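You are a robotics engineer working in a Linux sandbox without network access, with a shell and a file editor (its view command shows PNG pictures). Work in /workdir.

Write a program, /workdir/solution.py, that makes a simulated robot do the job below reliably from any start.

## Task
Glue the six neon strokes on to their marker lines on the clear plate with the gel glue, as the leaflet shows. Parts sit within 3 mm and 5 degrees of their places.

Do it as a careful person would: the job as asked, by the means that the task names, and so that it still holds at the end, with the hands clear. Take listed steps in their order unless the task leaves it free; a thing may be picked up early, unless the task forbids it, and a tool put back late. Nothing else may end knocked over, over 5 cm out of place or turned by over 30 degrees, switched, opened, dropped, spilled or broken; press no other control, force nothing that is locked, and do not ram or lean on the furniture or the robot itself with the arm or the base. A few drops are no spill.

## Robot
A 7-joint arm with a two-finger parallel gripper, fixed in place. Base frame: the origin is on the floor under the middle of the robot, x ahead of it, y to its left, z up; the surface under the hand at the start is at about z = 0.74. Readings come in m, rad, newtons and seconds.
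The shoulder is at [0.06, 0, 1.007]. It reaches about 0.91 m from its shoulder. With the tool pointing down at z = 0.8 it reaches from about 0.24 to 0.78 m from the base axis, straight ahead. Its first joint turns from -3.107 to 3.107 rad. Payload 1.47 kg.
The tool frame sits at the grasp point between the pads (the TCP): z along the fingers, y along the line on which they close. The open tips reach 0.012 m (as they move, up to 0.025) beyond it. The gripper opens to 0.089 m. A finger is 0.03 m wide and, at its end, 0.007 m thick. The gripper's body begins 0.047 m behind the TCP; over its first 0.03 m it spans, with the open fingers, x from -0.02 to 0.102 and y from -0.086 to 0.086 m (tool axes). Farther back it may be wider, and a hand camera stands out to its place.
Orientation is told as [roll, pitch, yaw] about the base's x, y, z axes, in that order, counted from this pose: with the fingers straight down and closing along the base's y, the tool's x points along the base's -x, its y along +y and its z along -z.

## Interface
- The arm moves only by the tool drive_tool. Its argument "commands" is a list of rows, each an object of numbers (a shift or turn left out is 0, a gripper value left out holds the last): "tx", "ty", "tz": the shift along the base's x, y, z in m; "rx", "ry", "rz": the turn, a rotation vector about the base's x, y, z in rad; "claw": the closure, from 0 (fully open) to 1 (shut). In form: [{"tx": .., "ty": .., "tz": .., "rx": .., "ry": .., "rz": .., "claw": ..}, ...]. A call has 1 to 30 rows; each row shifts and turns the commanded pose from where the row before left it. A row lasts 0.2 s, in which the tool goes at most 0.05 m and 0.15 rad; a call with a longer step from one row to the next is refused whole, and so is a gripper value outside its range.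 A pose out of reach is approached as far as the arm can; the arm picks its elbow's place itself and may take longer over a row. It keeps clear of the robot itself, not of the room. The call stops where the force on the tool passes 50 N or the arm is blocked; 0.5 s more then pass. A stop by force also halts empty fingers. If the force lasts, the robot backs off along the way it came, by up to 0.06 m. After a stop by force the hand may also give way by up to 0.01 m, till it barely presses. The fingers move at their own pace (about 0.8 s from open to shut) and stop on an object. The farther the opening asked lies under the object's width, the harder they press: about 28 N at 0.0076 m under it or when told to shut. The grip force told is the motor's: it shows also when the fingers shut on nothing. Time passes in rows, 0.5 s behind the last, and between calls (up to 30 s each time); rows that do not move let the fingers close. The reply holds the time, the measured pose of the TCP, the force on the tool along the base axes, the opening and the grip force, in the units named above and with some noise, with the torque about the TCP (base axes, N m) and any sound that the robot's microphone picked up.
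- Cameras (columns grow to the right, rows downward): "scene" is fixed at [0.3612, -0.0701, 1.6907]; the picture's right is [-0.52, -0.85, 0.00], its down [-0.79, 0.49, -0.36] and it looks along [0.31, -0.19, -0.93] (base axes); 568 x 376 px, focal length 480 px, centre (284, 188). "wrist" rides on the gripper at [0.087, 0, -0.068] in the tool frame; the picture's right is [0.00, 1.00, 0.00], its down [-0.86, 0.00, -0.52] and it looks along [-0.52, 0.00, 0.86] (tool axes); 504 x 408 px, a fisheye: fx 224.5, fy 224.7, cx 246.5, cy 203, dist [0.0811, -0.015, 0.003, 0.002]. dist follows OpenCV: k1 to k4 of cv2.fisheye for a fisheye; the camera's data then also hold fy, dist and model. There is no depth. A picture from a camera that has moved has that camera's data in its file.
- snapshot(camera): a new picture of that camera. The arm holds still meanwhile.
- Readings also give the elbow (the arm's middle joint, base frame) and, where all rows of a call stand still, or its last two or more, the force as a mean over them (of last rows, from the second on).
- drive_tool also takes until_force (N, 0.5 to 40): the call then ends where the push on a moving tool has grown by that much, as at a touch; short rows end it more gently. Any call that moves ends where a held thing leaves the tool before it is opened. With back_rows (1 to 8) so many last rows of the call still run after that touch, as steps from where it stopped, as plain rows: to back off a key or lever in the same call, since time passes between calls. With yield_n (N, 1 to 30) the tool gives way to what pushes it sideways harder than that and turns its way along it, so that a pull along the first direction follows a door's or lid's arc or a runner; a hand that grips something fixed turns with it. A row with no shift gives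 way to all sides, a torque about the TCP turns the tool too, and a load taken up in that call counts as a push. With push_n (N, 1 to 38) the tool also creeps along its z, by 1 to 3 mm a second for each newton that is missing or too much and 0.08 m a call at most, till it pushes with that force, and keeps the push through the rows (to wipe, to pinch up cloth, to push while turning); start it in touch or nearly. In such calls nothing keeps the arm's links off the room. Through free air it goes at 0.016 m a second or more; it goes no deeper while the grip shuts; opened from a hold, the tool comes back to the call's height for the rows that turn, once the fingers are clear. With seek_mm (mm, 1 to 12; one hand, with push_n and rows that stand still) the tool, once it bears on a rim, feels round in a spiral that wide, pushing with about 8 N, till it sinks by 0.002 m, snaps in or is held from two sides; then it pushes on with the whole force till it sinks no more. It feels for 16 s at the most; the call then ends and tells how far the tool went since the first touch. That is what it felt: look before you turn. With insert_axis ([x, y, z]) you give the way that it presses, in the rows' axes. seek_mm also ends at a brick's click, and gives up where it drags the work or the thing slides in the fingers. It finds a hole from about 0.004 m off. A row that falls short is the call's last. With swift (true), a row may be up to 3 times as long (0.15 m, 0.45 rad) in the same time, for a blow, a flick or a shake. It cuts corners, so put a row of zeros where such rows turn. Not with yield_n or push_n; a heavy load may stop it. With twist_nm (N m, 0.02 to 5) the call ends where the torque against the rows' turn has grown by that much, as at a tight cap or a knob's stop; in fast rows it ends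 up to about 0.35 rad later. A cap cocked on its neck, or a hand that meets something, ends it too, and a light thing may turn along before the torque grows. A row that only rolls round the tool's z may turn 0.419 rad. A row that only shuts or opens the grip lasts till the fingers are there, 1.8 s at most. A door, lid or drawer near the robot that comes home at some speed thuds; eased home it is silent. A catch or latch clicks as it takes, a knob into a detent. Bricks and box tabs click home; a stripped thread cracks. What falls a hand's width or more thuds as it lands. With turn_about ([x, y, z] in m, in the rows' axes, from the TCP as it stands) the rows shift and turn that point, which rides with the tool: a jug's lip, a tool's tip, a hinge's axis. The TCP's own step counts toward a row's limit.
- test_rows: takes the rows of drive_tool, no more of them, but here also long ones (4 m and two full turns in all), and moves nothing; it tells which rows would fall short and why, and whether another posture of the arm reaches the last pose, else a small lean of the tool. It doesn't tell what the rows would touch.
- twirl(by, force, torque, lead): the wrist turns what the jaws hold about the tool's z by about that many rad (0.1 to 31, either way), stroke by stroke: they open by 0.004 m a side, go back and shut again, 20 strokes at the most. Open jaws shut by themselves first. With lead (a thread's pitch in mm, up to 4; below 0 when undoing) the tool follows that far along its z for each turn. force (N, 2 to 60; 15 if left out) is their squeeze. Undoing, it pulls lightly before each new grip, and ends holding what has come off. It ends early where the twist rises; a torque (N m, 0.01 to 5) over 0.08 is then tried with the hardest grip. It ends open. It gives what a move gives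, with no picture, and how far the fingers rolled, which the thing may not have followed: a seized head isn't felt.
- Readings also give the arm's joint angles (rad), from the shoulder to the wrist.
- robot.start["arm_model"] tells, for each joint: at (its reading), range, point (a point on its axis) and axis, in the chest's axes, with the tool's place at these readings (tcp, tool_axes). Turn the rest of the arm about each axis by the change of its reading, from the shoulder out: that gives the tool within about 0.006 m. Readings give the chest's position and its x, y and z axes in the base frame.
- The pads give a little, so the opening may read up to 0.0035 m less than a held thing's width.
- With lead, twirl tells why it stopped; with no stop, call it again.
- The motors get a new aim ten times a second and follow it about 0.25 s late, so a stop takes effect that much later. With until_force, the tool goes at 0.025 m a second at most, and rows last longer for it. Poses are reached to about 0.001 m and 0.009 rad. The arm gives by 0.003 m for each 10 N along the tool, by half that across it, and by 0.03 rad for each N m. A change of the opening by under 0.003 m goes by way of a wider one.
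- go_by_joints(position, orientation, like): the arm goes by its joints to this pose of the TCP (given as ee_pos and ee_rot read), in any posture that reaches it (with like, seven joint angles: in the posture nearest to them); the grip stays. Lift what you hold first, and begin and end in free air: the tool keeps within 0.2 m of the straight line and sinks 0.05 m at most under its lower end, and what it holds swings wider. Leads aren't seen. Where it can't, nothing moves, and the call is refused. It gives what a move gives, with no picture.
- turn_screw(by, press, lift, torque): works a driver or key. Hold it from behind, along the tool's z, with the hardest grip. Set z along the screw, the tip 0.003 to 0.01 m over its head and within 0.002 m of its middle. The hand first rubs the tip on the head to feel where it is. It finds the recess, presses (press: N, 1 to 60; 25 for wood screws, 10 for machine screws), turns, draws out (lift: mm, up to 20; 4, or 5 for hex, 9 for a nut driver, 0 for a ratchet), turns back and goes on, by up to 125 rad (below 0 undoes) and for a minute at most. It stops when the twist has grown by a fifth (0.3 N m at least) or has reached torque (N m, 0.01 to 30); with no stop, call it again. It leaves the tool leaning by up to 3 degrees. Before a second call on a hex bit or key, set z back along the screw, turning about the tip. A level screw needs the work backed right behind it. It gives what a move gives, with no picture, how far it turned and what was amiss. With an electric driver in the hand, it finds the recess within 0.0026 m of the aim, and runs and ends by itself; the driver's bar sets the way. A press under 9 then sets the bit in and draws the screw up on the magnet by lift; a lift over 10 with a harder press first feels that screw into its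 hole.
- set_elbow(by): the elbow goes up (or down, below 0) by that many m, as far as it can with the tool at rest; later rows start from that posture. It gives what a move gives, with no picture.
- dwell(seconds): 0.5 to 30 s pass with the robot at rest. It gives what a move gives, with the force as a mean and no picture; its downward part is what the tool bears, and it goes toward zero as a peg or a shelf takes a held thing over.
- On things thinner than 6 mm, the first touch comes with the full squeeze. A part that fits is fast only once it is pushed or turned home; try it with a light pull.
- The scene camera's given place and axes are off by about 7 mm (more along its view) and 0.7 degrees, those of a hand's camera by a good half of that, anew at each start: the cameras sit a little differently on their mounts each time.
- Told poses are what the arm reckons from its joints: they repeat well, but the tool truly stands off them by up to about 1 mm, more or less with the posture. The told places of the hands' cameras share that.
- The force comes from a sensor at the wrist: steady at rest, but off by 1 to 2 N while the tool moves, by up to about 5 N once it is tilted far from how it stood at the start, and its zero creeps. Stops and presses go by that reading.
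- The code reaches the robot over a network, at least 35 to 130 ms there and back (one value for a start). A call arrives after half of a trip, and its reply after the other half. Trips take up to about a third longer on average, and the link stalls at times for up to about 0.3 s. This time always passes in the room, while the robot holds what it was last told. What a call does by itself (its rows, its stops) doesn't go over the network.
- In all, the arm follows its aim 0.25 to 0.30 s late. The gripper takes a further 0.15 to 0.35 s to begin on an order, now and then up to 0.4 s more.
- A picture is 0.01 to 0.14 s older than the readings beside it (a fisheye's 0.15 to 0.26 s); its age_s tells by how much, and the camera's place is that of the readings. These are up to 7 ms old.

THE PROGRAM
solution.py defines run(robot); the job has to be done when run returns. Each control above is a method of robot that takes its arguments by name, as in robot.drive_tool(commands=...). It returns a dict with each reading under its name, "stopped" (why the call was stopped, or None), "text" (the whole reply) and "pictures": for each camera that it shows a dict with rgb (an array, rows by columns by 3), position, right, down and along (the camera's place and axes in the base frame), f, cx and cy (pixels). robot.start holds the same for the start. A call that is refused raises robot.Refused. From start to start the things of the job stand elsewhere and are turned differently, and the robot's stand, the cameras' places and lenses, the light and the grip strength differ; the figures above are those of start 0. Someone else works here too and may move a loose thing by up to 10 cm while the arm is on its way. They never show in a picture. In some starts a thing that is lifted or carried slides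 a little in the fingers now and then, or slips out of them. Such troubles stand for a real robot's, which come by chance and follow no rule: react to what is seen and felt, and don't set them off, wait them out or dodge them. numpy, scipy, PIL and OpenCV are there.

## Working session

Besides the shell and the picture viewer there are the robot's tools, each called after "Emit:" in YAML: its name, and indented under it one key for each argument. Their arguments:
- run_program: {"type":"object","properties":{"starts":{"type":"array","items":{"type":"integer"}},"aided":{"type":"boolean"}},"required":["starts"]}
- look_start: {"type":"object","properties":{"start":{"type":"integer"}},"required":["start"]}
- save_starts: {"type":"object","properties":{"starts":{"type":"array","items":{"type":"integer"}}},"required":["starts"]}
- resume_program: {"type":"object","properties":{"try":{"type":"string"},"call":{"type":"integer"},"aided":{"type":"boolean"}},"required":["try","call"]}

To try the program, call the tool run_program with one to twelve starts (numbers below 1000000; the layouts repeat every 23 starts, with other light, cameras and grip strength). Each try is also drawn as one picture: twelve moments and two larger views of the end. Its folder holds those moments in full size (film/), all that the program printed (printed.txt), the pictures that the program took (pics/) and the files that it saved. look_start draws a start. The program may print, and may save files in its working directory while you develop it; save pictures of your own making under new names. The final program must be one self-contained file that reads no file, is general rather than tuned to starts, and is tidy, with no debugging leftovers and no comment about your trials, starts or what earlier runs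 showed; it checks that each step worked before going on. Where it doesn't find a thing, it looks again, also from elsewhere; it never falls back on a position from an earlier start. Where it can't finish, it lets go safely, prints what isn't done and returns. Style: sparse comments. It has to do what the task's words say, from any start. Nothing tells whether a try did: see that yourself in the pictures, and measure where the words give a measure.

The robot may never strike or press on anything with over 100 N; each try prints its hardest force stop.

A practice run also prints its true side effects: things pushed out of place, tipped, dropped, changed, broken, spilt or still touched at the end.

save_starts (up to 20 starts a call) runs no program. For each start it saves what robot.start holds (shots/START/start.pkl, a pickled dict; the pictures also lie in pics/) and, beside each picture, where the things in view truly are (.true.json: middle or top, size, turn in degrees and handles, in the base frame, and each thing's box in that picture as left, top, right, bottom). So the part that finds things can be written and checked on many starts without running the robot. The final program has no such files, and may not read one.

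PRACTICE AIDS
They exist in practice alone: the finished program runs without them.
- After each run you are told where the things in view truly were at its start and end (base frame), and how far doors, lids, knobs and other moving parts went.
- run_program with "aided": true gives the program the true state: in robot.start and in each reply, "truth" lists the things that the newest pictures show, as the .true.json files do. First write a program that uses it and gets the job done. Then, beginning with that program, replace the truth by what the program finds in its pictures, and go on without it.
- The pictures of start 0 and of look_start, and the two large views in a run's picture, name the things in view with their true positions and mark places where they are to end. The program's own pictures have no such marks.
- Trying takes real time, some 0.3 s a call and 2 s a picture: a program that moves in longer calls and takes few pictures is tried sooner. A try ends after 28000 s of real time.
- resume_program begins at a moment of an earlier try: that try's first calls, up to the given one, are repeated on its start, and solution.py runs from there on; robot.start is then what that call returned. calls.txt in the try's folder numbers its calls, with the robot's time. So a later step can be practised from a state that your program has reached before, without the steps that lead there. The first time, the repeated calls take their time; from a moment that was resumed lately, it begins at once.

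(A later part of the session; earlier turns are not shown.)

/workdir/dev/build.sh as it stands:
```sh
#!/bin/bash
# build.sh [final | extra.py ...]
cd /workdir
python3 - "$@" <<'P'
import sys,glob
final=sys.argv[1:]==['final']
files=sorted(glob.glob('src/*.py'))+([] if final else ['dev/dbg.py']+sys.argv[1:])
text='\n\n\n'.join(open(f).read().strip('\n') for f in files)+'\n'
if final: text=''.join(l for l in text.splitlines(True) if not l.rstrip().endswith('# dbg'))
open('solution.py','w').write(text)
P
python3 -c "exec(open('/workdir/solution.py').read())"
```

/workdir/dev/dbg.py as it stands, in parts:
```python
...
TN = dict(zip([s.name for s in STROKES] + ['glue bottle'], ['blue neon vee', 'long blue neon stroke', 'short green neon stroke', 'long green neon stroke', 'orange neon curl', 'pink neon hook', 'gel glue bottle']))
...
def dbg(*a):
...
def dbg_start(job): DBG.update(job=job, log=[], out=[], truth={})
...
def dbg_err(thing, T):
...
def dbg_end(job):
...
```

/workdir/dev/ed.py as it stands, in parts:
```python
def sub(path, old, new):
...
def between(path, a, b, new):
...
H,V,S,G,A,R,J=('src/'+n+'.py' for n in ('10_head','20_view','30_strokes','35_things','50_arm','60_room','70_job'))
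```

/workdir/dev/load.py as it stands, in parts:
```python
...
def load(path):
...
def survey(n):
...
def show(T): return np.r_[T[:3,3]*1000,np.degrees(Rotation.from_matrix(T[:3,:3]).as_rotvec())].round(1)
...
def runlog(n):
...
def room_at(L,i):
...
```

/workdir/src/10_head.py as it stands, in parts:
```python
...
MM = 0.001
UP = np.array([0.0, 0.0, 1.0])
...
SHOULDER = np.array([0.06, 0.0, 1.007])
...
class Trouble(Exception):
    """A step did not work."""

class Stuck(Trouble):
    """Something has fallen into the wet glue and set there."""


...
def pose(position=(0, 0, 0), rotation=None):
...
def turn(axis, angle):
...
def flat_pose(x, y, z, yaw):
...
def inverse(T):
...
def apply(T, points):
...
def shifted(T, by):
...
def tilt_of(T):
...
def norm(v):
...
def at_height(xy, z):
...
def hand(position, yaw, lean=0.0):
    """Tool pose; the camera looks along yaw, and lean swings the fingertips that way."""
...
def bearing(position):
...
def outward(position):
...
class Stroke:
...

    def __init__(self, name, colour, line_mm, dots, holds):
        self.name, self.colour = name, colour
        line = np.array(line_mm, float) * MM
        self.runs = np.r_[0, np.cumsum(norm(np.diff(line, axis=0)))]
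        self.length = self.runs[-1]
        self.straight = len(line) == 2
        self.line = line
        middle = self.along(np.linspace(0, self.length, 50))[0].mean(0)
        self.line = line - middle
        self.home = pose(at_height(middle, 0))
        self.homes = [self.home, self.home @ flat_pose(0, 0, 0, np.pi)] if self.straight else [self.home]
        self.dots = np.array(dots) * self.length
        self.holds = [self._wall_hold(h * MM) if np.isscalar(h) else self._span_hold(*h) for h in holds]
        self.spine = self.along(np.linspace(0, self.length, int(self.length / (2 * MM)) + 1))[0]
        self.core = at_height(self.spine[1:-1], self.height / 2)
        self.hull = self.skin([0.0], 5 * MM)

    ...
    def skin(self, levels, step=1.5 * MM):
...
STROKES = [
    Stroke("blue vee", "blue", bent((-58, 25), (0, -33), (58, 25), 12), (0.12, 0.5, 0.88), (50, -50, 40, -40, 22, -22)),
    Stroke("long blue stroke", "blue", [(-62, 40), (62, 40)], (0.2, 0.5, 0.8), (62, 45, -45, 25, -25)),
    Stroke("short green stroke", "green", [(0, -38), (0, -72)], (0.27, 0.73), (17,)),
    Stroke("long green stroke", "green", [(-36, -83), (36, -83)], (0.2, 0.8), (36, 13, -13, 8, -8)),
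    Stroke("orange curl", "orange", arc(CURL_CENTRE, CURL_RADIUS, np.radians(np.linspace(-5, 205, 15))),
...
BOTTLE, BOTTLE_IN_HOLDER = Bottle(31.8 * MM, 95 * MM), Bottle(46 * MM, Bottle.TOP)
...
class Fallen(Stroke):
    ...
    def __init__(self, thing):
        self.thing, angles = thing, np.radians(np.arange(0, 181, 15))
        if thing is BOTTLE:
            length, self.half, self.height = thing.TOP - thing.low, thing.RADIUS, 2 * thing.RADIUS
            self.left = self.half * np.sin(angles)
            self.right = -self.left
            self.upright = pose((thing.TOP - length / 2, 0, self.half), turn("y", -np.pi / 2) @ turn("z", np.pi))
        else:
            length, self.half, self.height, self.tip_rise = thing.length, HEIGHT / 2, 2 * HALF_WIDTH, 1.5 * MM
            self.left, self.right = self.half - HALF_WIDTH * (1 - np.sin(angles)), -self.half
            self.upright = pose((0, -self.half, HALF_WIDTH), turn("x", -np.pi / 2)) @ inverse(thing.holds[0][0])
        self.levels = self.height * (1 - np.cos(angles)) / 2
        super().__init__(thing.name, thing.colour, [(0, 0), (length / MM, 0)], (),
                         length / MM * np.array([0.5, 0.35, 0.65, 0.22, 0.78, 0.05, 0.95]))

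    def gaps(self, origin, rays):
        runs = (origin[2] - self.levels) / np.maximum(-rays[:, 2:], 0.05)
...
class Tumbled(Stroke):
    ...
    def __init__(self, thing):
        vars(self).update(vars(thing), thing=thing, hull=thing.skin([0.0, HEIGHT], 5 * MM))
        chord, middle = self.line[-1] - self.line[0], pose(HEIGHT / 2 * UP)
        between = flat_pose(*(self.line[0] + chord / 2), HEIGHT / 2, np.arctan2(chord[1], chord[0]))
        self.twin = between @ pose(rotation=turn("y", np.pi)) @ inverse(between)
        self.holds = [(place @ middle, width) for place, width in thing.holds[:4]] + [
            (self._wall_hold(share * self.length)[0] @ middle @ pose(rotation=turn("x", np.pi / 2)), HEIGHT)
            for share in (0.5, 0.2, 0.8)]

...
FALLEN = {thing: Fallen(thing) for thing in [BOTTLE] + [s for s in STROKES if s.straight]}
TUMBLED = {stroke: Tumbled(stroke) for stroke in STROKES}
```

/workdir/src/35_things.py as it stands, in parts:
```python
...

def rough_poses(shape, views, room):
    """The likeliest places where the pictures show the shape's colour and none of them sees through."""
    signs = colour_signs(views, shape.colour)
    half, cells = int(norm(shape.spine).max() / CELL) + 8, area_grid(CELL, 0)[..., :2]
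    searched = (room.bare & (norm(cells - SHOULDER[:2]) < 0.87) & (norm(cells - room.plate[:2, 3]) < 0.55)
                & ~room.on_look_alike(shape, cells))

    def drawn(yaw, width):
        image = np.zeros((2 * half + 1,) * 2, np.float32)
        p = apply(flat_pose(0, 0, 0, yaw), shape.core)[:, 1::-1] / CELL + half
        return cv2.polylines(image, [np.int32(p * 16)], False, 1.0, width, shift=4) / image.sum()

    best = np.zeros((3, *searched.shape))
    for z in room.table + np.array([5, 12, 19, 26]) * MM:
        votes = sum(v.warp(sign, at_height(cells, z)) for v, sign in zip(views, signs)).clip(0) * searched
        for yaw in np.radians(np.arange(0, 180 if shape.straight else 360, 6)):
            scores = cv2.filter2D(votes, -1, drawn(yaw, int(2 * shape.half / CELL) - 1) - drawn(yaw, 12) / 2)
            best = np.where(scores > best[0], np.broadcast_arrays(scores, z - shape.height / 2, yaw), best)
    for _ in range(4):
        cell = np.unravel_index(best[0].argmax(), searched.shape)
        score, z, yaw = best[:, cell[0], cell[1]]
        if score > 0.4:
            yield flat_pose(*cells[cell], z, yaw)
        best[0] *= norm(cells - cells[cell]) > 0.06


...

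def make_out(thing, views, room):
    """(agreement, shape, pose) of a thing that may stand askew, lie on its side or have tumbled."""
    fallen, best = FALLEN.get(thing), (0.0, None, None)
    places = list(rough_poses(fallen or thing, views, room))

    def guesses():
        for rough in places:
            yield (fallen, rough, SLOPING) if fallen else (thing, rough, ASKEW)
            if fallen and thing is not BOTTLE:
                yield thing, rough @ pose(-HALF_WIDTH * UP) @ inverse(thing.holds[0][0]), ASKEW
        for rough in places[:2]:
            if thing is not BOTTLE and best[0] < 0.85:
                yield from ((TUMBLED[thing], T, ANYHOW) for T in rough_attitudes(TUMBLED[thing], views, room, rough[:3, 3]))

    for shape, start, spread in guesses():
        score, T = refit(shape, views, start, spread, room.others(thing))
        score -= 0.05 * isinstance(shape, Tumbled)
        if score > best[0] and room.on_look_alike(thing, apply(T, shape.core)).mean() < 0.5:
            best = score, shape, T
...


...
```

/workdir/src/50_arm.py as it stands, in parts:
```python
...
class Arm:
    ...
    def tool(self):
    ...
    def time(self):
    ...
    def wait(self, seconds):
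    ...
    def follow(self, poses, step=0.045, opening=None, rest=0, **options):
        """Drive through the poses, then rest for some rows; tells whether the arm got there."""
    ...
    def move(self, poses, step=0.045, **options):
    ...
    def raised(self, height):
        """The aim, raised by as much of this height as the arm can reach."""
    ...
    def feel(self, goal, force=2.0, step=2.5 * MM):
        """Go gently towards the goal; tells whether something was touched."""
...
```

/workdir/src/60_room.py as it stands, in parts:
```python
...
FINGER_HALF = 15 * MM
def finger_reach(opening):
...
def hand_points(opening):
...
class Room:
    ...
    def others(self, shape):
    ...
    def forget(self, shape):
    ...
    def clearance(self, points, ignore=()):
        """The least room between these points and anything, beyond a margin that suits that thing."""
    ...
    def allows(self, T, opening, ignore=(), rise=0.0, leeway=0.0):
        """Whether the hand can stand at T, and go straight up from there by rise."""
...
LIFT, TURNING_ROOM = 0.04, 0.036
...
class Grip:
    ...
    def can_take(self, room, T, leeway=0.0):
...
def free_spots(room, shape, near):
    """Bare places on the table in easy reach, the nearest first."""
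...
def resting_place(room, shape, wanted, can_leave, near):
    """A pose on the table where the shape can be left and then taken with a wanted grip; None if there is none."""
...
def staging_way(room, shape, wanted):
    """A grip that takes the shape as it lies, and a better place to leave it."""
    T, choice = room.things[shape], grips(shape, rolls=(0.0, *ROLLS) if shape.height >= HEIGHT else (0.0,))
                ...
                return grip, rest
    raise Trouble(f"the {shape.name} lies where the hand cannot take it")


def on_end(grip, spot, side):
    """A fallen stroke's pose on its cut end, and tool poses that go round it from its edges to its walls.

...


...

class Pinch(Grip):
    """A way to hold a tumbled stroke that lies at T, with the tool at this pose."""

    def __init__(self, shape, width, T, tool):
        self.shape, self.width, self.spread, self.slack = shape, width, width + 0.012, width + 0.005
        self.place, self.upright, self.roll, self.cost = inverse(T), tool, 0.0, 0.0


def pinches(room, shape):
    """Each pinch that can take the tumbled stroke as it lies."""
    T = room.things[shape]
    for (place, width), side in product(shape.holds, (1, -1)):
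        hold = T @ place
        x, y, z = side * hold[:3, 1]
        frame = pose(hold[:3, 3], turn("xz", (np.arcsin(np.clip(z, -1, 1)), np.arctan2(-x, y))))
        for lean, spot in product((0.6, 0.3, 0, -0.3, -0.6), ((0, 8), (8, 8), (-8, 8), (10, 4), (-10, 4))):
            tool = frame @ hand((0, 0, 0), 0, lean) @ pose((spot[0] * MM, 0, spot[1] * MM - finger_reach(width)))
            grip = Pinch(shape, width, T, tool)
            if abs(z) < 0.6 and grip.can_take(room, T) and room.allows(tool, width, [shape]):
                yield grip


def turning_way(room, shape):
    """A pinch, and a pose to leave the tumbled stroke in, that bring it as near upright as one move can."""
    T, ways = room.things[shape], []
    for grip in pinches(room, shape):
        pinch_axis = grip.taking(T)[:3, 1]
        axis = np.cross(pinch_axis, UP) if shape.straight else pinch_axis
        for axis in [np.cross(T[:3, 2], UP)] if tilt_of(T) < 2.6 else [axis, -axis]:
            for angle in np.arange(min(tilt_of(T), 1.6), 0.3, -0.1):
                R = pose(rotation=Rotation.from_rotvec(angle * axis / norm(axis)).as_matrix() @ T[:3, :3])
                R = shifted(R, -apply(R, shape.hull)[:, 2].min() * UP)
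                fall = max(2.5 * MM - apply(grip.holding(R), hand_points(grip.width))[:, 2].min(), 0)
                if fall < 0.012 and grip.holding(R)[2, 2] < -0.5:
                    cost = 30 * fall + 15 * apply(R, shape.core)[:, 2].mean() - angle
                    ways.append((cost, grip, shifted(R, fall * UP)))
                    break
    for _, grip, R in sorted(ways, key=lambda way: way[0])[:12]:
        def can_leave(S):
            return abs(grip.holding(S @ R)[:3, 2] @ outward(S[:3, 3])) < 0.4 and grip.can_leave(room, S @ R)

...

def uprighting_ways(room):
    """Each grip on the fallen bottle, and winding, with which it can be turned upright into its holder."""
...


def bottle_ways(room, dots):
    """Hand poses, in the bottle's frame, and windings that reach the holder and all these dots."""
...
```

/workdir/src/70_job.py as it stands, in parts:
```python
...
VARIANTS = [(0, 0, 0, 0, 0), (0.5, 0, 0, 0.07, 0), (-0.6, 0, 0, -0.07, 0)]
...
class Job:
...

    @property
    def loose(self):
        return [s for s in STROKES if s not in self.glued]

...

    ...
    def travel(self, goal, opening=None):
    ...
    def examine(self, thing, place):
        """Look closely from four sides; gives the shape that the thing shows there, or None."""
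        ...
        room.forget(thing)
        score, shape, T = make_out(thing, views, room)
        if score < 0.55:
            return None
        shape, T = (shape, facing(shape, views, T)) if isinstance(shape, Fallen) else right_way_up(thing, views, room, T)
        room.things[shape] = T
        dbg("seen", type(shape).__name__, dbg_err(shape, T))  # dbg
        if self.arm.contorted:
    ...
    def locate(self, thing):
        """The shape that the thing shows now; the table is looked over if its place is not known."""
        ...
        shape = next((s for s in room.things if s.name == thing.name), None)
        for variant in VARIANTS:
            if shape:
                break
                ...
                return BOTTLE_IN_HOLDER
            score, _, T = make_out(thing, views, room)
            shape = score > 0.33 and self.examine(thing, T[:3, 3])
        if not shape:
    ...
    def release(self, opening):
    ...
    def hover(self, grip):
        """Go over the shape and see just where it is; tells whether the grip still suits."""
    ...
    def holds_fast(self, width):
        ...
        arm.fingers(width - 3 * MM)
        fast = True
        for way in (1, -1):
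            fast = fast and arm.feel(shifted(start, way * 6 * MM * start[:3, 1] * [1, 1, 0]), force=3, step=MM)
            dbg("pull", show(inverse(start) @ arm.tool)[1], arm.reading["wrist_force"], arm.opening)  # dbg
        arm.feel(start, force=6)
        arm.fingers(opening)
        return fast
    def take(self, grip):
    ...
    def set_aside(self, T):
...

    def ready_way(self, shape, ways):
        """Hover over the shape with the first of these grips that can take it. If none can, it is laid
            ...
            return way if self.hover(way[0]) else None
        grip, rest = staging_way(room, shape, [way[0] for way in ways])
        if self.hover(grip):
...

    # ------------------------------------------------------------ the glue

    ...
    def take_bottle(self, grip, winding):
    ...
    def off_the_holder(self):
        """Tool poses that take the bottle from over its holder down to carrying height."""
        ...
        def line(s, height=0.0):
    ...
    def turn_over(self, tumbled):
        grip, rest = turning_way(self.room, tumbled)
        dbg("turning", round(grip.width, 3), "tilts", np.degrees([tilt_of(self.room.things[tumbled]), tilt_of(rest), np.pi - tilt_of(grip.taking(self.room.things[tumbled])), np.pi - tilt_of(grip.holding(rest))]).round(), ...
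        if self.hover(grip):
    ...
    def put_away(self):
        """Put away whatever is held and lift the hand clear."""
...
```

```bash
cd /workdir; cat > /tmp/e.py <<'E'
exec(open('/workdir/dev/ed.py').read())
# search region
sub(G,'''def rough_poses(shape, views, room):
    """The likeliest places where''','''def rough_poses(shape, views, room, near, radius):
    """The likeliest places in this circle where''')
sub(G,'''(norm(cells - room.plate[:2, 3]) < 0.55)''','''(norm(cells - near[:2]) < radius)''')
sub(G,'''def make_out(thing, views, room):''','''def make_out(thing, views, room, near, radius):''')
sub(G,'''rough_poses(fallen or thing, views, room))''','''rough_poses(fallen or thing, views, room, near, radius))''')
sub(J,'''        score, shape, T = make_out(thing, views, room)
''','''        score, shape, T = make_out(thing, views, room, place, 0.12)
''')
sub(J,'''        for variant in VARIANTS:
            if shape:''','''        for variant, radius in zip(VARIANTS, (0.5, 0.7, 1.0)):
            if shape:''')
sub(J,'''            score, _, T = make_out(thing, views, room)
''','''            score, _, T = make_out(thing, views, room, room.plate[:3, 3], radius)
''')
# stuck test
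between(J,'''        fast = True
''','''        arm.feel(start, force=6)
''','''        ends = []
        for way in (1, -1):
            arm.feel(shifted(start, way * 6 * MM * start[:3, 1] * [1, 1, 0]), force=3, step=MM)
            ends.append(arm.tool[:3, 3])
            dbg("pull", show(inverse(start) @ arm.tool)[1], arm.reading["wrist_force"], arm.opening)  # dbg
            if norm(ends[-1] - start[:3, 3]) > 4.5 * MM:
                break
''')
E
cat dev/ed.py; grep -h " pull " runs/03[247]_*/out.txt | awk '{print $4}' | sort -n | awk '{a[int($1+100.5)-100]++} END{for(k=-8;k<9;k++) printf "%d:%d ",k,a[k]}'
```

```text
def sub(path, old, new):
    path='/workdir/'+path; t=open(path).read()
    assert t.count(old)==1, (path, t.count(old), old[:70])
    open(path,'w').write(t.replace(old,new))
def between(path, a, b, new):
    path='/workdir/'+path; t=open(path).read()
    i=t.index(a); j=t.index(b,i) if b else len(t)
    open(path,'w').write(t[:i]+new+t[j:])
H,V,S,G,A,R,J=('src/'+n+'.py' for n in ('10_head','20_view','30_strokes','35_things','50_arm','60_room','70_job'))
-8:0 -7:0 -6:1 -5:0 -4:0 -3:0 -2:9 -1:54 0:111 1:61 2:6 3:0 4:0 5:0 6:16 7:10 8:0 
```

```bash
cd /workdir; python3 - <<'E'
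t=open('/tmp/e.py').read(); t=t[:t.index('# stuck test')]
t+='''
between(J,"""        fast = True
""","""        arm.feel(start, force=6)
""","""
        def stops(way):
            arm.feel(shifted(start, way * 6 * MM * start[:3, 1] * [1, 1, 0]), force=3, step=MM)
            dbg("pull", show(inverse(start) @ arm.tool)[1], arm.reading["wrist_force"], arm.opening)  # dbg
            return abs((inverse(start) @ arm.tool)[1, 3]) < 3.5 * MM

        fast = stops(1) and stops(-1)
""")
'''
open('/tmp/e.py','w').write(t)
E
python3 /tmp/e.py; cat > /tmp/e.py <<'E'
exec(open('/workdir/dev/ed.py').read())
sub(H,'''class Stuck(Trouble):''','''class Awkward(Trouble):
    """Something lies where the hand cannot take it."""


class Stuck(Trouble):''')
between(R,'class Pinch(Grip):','def uprighting_ways','''class Pinch(Grip):
    """A way to hold a tumbled stroke that lies at T. Closing fingers that are not square to it turn it into line."""

    def __init__(self, shape, width, T, square, tool):
        self.shape, self.width, self.spread, self.slack = shape, width, width + 0.012, width + 0.005
        self.open, self.closed, self.roll, self.cost = inverse(T) @ tool, inverse(T) @ square, 0.0, 0.0

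    def taking(self, T):
        return T @ self.open

    def holding(self, T):
        return T @ self.closed


def pinches(room, shape, share):
    """Each pinch that can take the tumbled stroke as it lies, with the hand rolled by this share of its slant."""
    T = room.things[shape]
    for (place, width), side in product(shape.holds, (1, -1)):
        hold = T @ place
        x, y, z = side * hold[:3, 1]
        frames = [pose(hold[:3, 3], turn("xz", (k * np.arcsin(np.clip(z, -1, 1)), np.arctan2(-x, y)))) for k in (1, share)]
        for lean, spot in product((0.6, 0.3, 0, -0.3, -0.6), ((0, 8), (8, 8), (-8, 8), (10, 4), (-10, 4), (0, 4))):
            tool = hand((0, 0, 0), 0, lean) @ pose((spot[0] * MM, 0, spot[1] * MM - finger_reach(width)))
            grip = Pinch(shape, width, T, frames[0] @ tool, frames[1] @ tool)
            if abs(z) < 0.65 and grip.can_take(room, T) and room.allows(grip.taking(T), width, [shape]):
                yield grip


def turning_way(room, shape):
    """A pinch, and a pose to leave the tumbled stroke in, that bring it as near upright as one move can."""
    T, ways = room.things[shape], []
    for grip in list(pinches(room, shape, 1.0)) or pinches(room, shape, 0.0):
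        pinch_axis = grip.holding(T)[:3, 1]
        axis = np.cross(pinch_axis, UP) if shape.straight else pinch_axis
        for axis in [np.cross(T[:3, 2], UP)] if tilt_of(T) < 2.6 else [axis, -axis]:
            for angle in np.arange(min(tilt_of(T), 1.6), -0.1, -0.1):
                R = pose(rotation=Rotation.from_rotvec(angle * axis / norm(axis)).as_matrix() @ T[:3, :3])
                R = shifted(R, -apply(R, shape.hull)[:, 2].min() * UP)
                fall = max(2.5 * MM - apply(grip.holding(R), hand_points(grip.width))[:, 2].min(), 0)
                if fall < 0.012 and grip.holding(R)[2, 2] < -0.5:
                    cost = 30 * fall + 15 * apply(R, shape.core)[:, 2].mean() - angle
                    ways.append((cost, grip, shifted(R, fall * UP)))
                    break
    for _, grip, R in sorted(ways, key=lambda way: way[0])[:12]:
        def can_leave(S):
            return abs(grip.holding(S @ R)[:3, 2] @ outward(S[:3, 3])) < 0.4 and grip.can_leave(room, S @ R)

        rest = resting_place(room, shape, [], can_leave, T[:3, 3])
        if rest is not None:
            return grip, rest @ R
    raise Awkward(f"the {shape.name} lies where the hand cannot take it")


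def dragging_way(room, shape):
    """A tool pose with the shut fingers on top of a thing, and a shift that draws the thing into the open."""
    core = apply(room.things[shape], shape.core)
    middle = core.mean(0)
    way = (next(free_spots(room, shape, middle), SHOULDER) - middle) * [1, 1, 0]
    tops = at_height(core[:, :2], core[:, 2] + shape.height / 2)[np.argsort(norm(core - middle))]
    for angle in (0, 0.4, -0.4, 0.8, -0.8, 1.2, -1.2, 1.6, -1.6):
        shift = 0.06 * turn("z", angle) @ way / norm(way)
        gaps = [room.clearance(core + share * shift, [shape]) for share in np.linspace(0, 1, 7)]
        if min(gaps) < min(gaps[0], 2 * MM) - 0.5 * MM:
            continue
        for lean, top, winding in product((0, 0.4, 0.7, 1.0), tops[::len(tops) // 4], (0, 0.6, -0.6, 1.2, -1.2)):
            tool = hand(top, bearing(top) + np.pi + winding, -lean)
            tool = tool @ pose((FINGER_HALF * bool(lean), 0, -finger_reach(0)))
            if all(room.allows(shifted(tool, share * shift), 0.0, [shape], 0.015) for share in (0, 0.5, 1)):
                return tool, shift
    raise Trouble(f"the {shape.name} lies where the hand cannot get at it")


''')
sub(R,'''    raise Trouble(f"the {shape.name} lies where the hand cannot take it")''','''    raise Awkward(f"the {shape.name} lies where the hand cannot take it")''')
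E
python3 /tmp/e.py; cat > dev/t66.py <<'E'
exec(open('/workdir/dev/load.py').read())
import sys,time
dbg=lambda *a:None
rng=np.random.default_rng(0)
L=runlog('037_start104'); R=room_at(L,120); s=STROKES[5]; R.forget(s); T=pickle.load(open('/tmp/h104.pkl','rb'))[3]; R.things[TUMBLED[s]]=T
print(len(list(pinches(R,TUMBLED[s],0.0))))
for f in (turning_way,dragging_way):
    try: w=f(R,TUMBLED[s]); print(f.__name__,show(w[1]) if f is turning_way else (show(w[0]),w[1]))
    except Trouble as e: print(e)
for d,i in (('037_start104',100),('037_start102',50),('037_start107',50),('037_start108',50)):
    L=runlog(d); R0=room_at(L,i); R0.bottle_home=False; res={}
    for sh in (FALLEN[BOTTLE],STROKES[4]):
        R0.bottle_home=sh is not FALLEN[BOTTLE]
        n=0
        while n<25:
            p=R0.plate[:3,3]+[rng.uniform(.08,.25),rng.uniform(-.35,.25),0]; p[2]=R0.table
            T=flat_pose(*p,rng.uniform(0,6.28)); R=copy(R0); R.things=dict(R0.others(sh))
            if R.clearance(apply(T,sh.skin([6*MM]) if sh in STROKES else at_height(np.vstack([sh.spine+[0,k*sh.half] for k in (-1,1)]),6*MM)))<-.004: continue
            R.things[sh]=T; n+=1; t=time.time()
            try: staging_way(R,sh,[]); k='grip'
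            except Trouble:
                try: dragging_way(R,sh); k='drag'
                except Trouble: k='none'; print('  none',sh.name,show(T)[[0,1,5]],round(norm(p[:2]-SHOULDER[:2]),3))
            res[sh.name,k]=res.get((sh.name,k),0)+1
    print(d,R0.plate[:2,3].round(2),res)
E
python3 dev/t66.py
```

```text
12
turning_way [ 594.6 -314.1  751.3  -34.4    9.   -65.9]
dragging_way (array([ 716.1, -261.4,  781. ,  178.9,   19.8,    0. ]), array([-0.06, -0.02,  0.  ]))
  none orange curl [ 839.  -425.6   -6.7] 0.888
  none orange curl [ 847.2 -475.1  -82. ] 0.919
  none orange curl [ 844.8 -471.6 -103.5] 0.916
037_start104 [ 0.67 -0.13] {('glue bottle', 'grip'): 24, ('glue bottle', 'drag'): 1, ('orange curl', 'grip'): 19, ('orange curl', 'drag'): 3, ('orange curl', 'none'): 3}
  none orange curl [ 813.9 -486.2  -78.9] 0.897
  none orange curl [ 810.5 -510.8   23.8] 0.908
  none orange curl [ 794.2 -449.4 -174. ] 0.861
  none orange curl [ 792.8 -447.1  -91. ] 0.858
037_start102 [ 0.57 -0.18] {('glue bottle', 'grip'): 25, ('orange curl', 'grip'): 17, ('orange curl', 'drag'): 4, ('orange curl', 'none'): 4}
  none glue bottle [ 792.2 -578.2 -120.4] 0.933
  none orange curl [ 779.6 -568.3   85. ] 0.917
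  none orange curl [ 750.8 -491.8  131.6] 0.848
037_start107 [ 0.57 -0.23] {('glue bottle', 'grip'): 23, ('glue bottle', 'none'): 1, ('glue bottle', 'drag'): 1, ('orange curl', 'grip'): 20, ('orange curl', 'drag'): 3, ('orange curl', 'none'): 2}
  none glue bottle [ 855.1 -420.7 -142.8] 0.9
  none orange curl [ 866.7 -380.1   51. ] 0.892
037_start108 [ 0.62 -0.08] {('glue bottle', 'grip'): 23, ('glue bottle', 'none'): 1, ('glue bottle', 'drag'): 1, ('orange curl', 'grip'): 23, ('orange curl', 'drag'): 1, ('orange curl', 'none'): 1}
```

```bash
cd /workdir; cat > /tmp/e.py <<'E'
exec(open('/workdir/dev/ed.py').read())
sub(J,'''    def ready_way(self, shape, ways):''','''    def drag(self, shape):
        """Press on top of a thing that the hand cannot take, and draw it into the open."""
        arm, (tool, shift) = self.arm, dragging_way(self.room, shape)
        place = apply(self.room.things[shape], shape.core).mean(0) + shift / 2
        dbg("drag", shape.name, show(tool), shift * 1000, dbg_err(shape, self.room.things[shape]))  # dbg
        self.travel(shifted(tool, 0.015 * UP), 0.0)
        arm.feel(shifted(tool, -6 * MM * UP))
        dbg("touched", show(inverse(pose(tool[:3, 3])) @ arm.tool)[:3], arm.reading["wrist_force"])  # dbg
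        arm.wipe(shift)
        dbg("wiped", show(inverse(pose(tool[:3, 3])) @ arm.tool)[:3], arm.reading["wrist_force"], arm.reading["stopped"])  # dbg
        arm.move([arm.raised(LIFT)], 0.02)
        self.examine(shape.thing, place)

    def ready_way(self, shape, ways):''')
sub(A,'''    @property
    def contorted(self):''','''    def wipe(self, shift):
        self.follow([shifted(self.aim, shift)], 5 * MM, push_n=4, insert_axis=[0, 0, -1])
        self.aim = self.tool

    @property
    def contorted(self):''')
sub(H,'''    def __init__(self, name, colour, line_mm, dots, holds):
        self.name, self.colour = name, colour
''','''    def __init__(self, name, colour, line_mm, dots, holds):
        self.name, self.colour, self.thing = name, colour, self
''')
sub(H,'''        self.thing, angles = thing, np.radians(np.arange(0, 181, 15))
''','''        angles = np.radians(np.arange(0, 181, 15))
''')
sub(H,'''np.array([0.5, 0.35, 0.65, 0.22, 0.78, 0.05, 0.95]))
''','''np.array([0.5, 0.35, 0.65, 0.22, 0.78, 0.05, 0.95]))
        self.thing = thing
''')
sub(H,'''vars(self).update(vars(thing), thing=thing, hull=''','''vars(self).update(vars(thing), hull=''')
between(R,'''    raise Awkward(f"the {shape.name} lies where the hand cannot take it")


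def on_end''','''def on_end''','''    return None


''')
between(R,'''    raise Awkward(f"the {shape.name} lies where the hand cannot take it")''','''def dragging_way''','''    return None


''')
sub(H,'''class Awkward(Trouble):
    """Something lies where the hand cannot take it."""


''','')
sub(R,'''"""A grip that takes the shape as it lies, and a better place to leave it."""''','''"""A grip that takes the shape as it lies, and a better place to leave it; None if there is none."""''')
between(J,'''        grip, rest = staging_way(room''','''    # ------------------------------------------------------------ the glue''','''        grip, rest = staging_way(room, shape, [way[0] for way in ways]) or (None, None)
        if grip is None:
            self.drag(shape)
        elif self.hover(grip):
            self.take(grip)
            self.set_aside(rest)
            if shape not in STROKES:
                self.examine(shape.thing, rest[:3, 3])
        return None

''')
between(J,'''        grip, rest = turning_way(self.room, tumbled)''','''        dbg("turning"''','''        grip, rest = turning_way(self.room, tumbled) or (None, None)
        if grip is None:
            return self.drag(tumbled)
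''')
E
python3 /tmp/e.py; cat dev/exp_fall.py | head -50; cat dev/w_bottle.py
```

```text
import traceback
def truth_of(job, thing):
    for cam in ('wrist', 'scene'):
        t = [t for t in job.arm.robot.snapshot(camera=cam)['truth'] if t['name'] == TN[thing.name]]
        if t: return t[0]
    return dict(tilt=None, centre=None)
def attempt(job, f):
    for k in range(4):
        try:
            job.put_away(); job.room.bottle_home or job.retrieve_bottle(); return f()
        except Trouble as e:
            dbg('TROUBLE', e); job.arm.look(); job.arm.look('scene')
def run(robot):
    job = Job(robot); dbg_start(job); job.survey(0); arm, room = job.arm, job.room
    rng = np.random.default_rng(int(room.plate[0, 3] * 1e5))
    try:
        if 'bottle' in WHAT:
            grip, winding = next(bottle_ways(room, [room.plate[:3, 3]]))
            job.take_bottle(grip, winding); share = rng.uniform(0.3, 1.0)
            job.travel(job.nozzle_at(room.holder[:3, 3] * (1 - share) + room.plate[:3, 3] * share + 0.05 * UP)); job.release(0.06); arm.wait(3)
            t = truth_of(job, BOTTLE); dbg('==== dropped', t['tilt'], t['centre'])
            attempt(job, lambda: 0)
            t = truth_of(job, BOTTLE); dbg('RESULT bottle', room.bottle_home, t['tilt'], t['centre'], room.holder[:3, 3])
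        for s in STROKES[2:3] if 'strokes' in WHAT else []:
            T = room.things[s]
            g = next((g for g in sorted(grips(s), key=lambda g: g.cost) if g.cost == 0 and g.can_take(room, T)), None)
            if g is None: continue
            P = shifted(g.taking(T), 9 * MM * UP); job.travel(shifted(P, 0.04 * UP), 0.03); arm.move([P], 0.02)
            side = P[:3, 1] * rng.choice([-1, 1]); arm.move([shifted(P, side * 0.02)], 0.01); arm.fingers(0.05); arm.rise(0.04)
            t = truth_of(job, s); dbg('==== toppled', s.name, t['tilt'], side)
            if t['tilt'] < 45: continue
            way = attempt(job, lambda: job.lay_ready(s))
            t = truth_of(job, s); dbg('RESULT', s.name, bool(way), t['tilt'])
    except Exception as e: dbg('ERROR', traceback.format_exc()[-700:])
    dbg_end(job)
WHAT='bottle'
```

```bash
cd /workdir; cat > dev/exp_drag.py <<'E'
import traceback
def truth_of(job, thing):
    for cam in ('wrist', 'scene'):
        t = [t for t in job.arm.robot.snapshot(camera=cam)['truth'] if t['name'] == TN[thing.name]]
        if t: return t[0]['tilt'], t[0]['centre'], t[0]['yaw']
def run(robot):
    job = Job(robot); dbg_start(job); job.survey(0); arm, room = job.arm, job.room
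    try:
        for k in (4, 3, 0):
            s = STROKES[k]; dbg('BEFORE', truth_of(job, s)); job.drag(s); dbg('AFTER', truth_of(job, s))
        grip, winding = next(bottle_ways(room, [room.plate[:3, 3]]))
        job.take_bottle(grip, winding); job.arm.move(job.off_the_holder()); job.release(0.06); arm.wait(3); job.put_away()
        for n in range(2):
            f = job.locate(BOTTLE); dbg('BEFORE', truth_of(job, BOTTLE)); job.drag(f); dbg('AFTER', truth_of(job, BOTTLE))
    except Exception as e: dbg('ERROR', traceback.format_exc()[-700:])
    dbg_end(job)
E
dev/build.sh dev/exp_drag.py
```

```text
(no output)
```

Emit:
run_program:
  starts: [108,1]
  aided: true

```text
start 108: the program ran to its end; ended at 281 s after 168 calls; force stops 0; side effects: none; picture: runs/039_start108/film.png
truly, at the start (base frame, m): blue neon vee middle [0.736, 0.151, 0.748], turned -158.0 degrees; long blue neon stroke middle [0.454, 0.142, 0.748], turned -1.0 degrees; short green neon stroke middle [0.439, -0.168, 0.748], turned -162.0 degrees; long green neon stroke middle [0.411, 0.006, 0.748], turned 150.0 degrees; orange neon curl middle [0.778, 0.044, 0.748], turned 73.0 degrees; pink neon hook middle [0.634, -0.392, 0.748], turned -124.0 degrees; marked clear plate middle [0.62, -0.08, 0.745], turned -90.0 degrees; new module middle [0.57, 0.375, 0.749], turned -84.0 degrees
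truly, at the end (base frame, m): blue neon vee middle [0.721, 0.152, 0.748], turned -156.0 degrees; long blue neon stroke middle [0.454, 0.142, 0.748], turned -1.0 degrees; long green neon stroke middle [0.447, 0.068, 0.744], turned 145.0 degrees; orange neon curl middle [0.778, 0.044, 0.748], turned 73.0 degrees; pink neon hook middle [0.634, -0.392, 0.748], turned -124.0 degrees; gel glue bottle middle [0.764, -0.229, 0.753], turned 3.0 degrees; marked clear plate middle [0.62, -0.08, 0.745], turned -90.0 degrees; cocktail sign leaflet middle [0.919, -0.08, 0.873], turned -90.0 degrees; green neon reel middle [0.895, -0.525, 0.758], turned -84.0 degrees

start 1: the program ran to its end; ended at 265 s after 163 calls; force stops 0; side effects: none; picture: runs/039_start1/film.png
truly, at the start (base frame, m): blue neon vee middle [0.734, 0.098, 0.748], turned 23.0 degrees; long blue neon stroke middle [0.884, -0.039, 0.748], turned -104.0 degrees; short green neon stroke middle [0.557, -0.001, 0.748], turned 132.0 degrees; long green neon stroke middle [0.54, -0.266, 0.748], turned 64.0 degrees; orange neon curl middle [0.706, 0.216, 0.748], turned -75.0 degrees; pink neon hook middle [0.707, -0.296, 0.748], turned -122.0 degrees; marked clear plate middle [0.72, -0.13, 0.745], turned -90.0 degrees; gel glue bottle middle [0.835, -0.325, 0.8], turned -90.0 degrees
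truly, at the end (base frame, m): blue neon vee middle [0.734, 0.098, 0.748], turned 23.0 degrees; long blue neon stroke middle [0.884, -0.039, 0.748], turned -104.0 degrees; short green neon stroke middle [0.557, -0.001, 0.748], turned 132.0 degrees; long green neon stroke middle [0.53, -0.261, 0.744], turned 64.0 degrees; orange neon curl middle [0.706, 0.216, 0.748], turned -75.0 degrees; pink neon hook middle [0.697, -0.304, 0.748], turned -100.0 degrees; gel glue bottle middle [0.695, -0.261, 0.753], turned -104.0 degrees; marked clear plate middle [0.72, -0.13, 0.745], turned -90.0 degrees
```

```bash
cd /workdir; for s in 108 1; do grep -E -A8 "ERROR" runs/039_start$s/out.txt; grep -E "BEFORE|AFTER|drag|touched|wiped" runs/039_start$s/out.txt | sed -E 's/ +/ /g' | cut -d' ' -f4- | cut -c1-120; done
```

```text
BEFORE (0, [0.778, 0.044, 0.748], 73.0)
drag orange curl [764.8 42.6 781.2 145.4 106.1 0. ] [-55.37 23.1 0. ] err [0.5 0.6 0.2] 2 tilt 0
touched [-0.2 0.4 -0.6] [0.3, 0.4, 0.7]
wiped [-55.7 22.3 -16.5] [0.9, -0.2, 0.7] None
AFTER (0, [0.778, 0.044, 0.748], 73.0)
BEFORE (0, [0.411, 0.006, 0.748], 150.0)
drag long green stroke [411.3 7.3 781.2 180. 1.9 0. ] [ 22.87 -55.47 0. ] err [0.3 1.3 0.2] -0 tilt 0
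touched [ 1.4 -0.2 -6.7] [0.0, -0.2, 0.0]
wiped [ 23.7 -55. -16.7] [-1.4, 1.9, 4.1] None
AFTER (90, [0.447, 0.068, 0.744], 145.0)
BEFORE (0, [0.736, 0.151, 0.748], -158.0)
drag blue vee [744.5 171.8 781.2 178.6 22.1 0. ] [-59.79 4.98 0. ] err [0.1 0.6 0.2] 0 tilt 0
touched [ 0.1 0.2 -0.7] [-0.1, -0.4, 0.1]
wiped [-61. 7.4 -1.4] [-0.1, 2.4, 3.9] None
AFTER (0, [0.721, 0.152, 0.748], -156.0)
BEFORE (90, [0.754, -0.23, 0.753], 0.0)
drag glue bottle [ 758.6 -213.8 793.2 171.3 -25.6 34.7] [-59.98 -1.44 0. ] err [ 0.6 1.5 -1.1] tilt 90
touched [-0.1 -0.3 1.7] [-0.1, 0.3, 0.5]
wiped [-60.2 -0.5 -18.7] [0.3, 0.4, 0.1] None
AFTER (90, [0.756, -0.23, 0.753], 3.0)
BEFORE (90, [0.756, -0.23, 0.753], 3.0)
drag glue bottle [ 759.9 -214. 794.8 171.3 -25.6 34.7] [-59.99 -1.14 0. ] err [0.7 1.3 0.3] tilt 90
touched [-0. -0.4 -0.4] [-0.1, 0.1, 0.9]
wiped [-60.3 -1.4 -22.5] [-0.2, 0.4, 0.4] None
AFTER (90, [0.764, -0.229, 0.753], 3.0)
BEFORE (0, [0.706, 0.216, 0.748], -75.0)
drag orange curl [717.2 224. 780.8 177.6 29.4 0. ] [-46.67 -37.71 0. ] err [ 0.4 -0.6 -0.2] -0 tilt 0
touched [ 0.7 -0.6 -0.9] [-0.2, -0.1, 0.8]
wiped [-46.5 -37.3 -14.9] [0.1, 0.2, -0.2] None
AFTER (0, [0.706, 0.216, 0.748], -75.0)
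BEFORE (0, [0.54, -0.266, 0.748], 64.0)
drag long green stroke [ 539.1 -266.8 780.8 174.2 -45.2 0. ] [-59.81 4.79 0. ] err [-0.9 -0.8 -0.2] -0 tilt 0
touched [ 0.1 1.2 -0.8] [-0.1, -0.2, 0.2]
wiped [-59.5 6.2 -16.6] [0.7, 0.0, 1.4] None
AFTER (90, [0.53, -0.261, 0.744], 64.0)
BEFORE (0, [0.734, 0.098, 0.748], 23.0)
drag blue vee [726.2 76.9 780.8 179.7 10.3 0. ] [-57.21 -18.08 0. ] err [ 0.4 -0.8 -0.2] -0 tilt 0
touched [-1.5 -1. -1. ] [-0.5, -0.2, 0.9]
wiped [-58.8 -18.7 -13.3] [0.2, -0.3, 0.2] None
AFTER (0, [0.734, 0.098, 0.748], 23.0)
BEFORE (90, [0.763, -0.291, 0.753], -111.0)
drag glue bottle [ 751.8 -287.7 794.5 168.8 -33.7 34.2] [-39.08 45.53 0. ] err [-0.1 -0.8 -0.2] tilt 90
touched [ 0.3 -0.7 -0.5] [-0.2, 0.2, 1.0]
wiped [-39.5 45.8 -6.2] [-0.3, -0.4, 0.3] None
AFTER (90, [0.731, -0.268, 0.753], -104.0)
BEFORE (90, [0.731, -0.268, 0.753], -104.0)
drag glue bottle [ 714.7 -264.8 790.7 176.7 -34.4 0. ] [-57.83 15.99 0. ] err [-0.9 -0.6 -0.2] tilt 90
touched [ 1.1 -0.5 -0.5] [0.0, -0.2, 0.5]
wiped [-55.8 14.4 -0.5] [2.1, -1.5, 5.0] None
AFTER (90, [0.695, -0.261, 0.753], -104.0)
```

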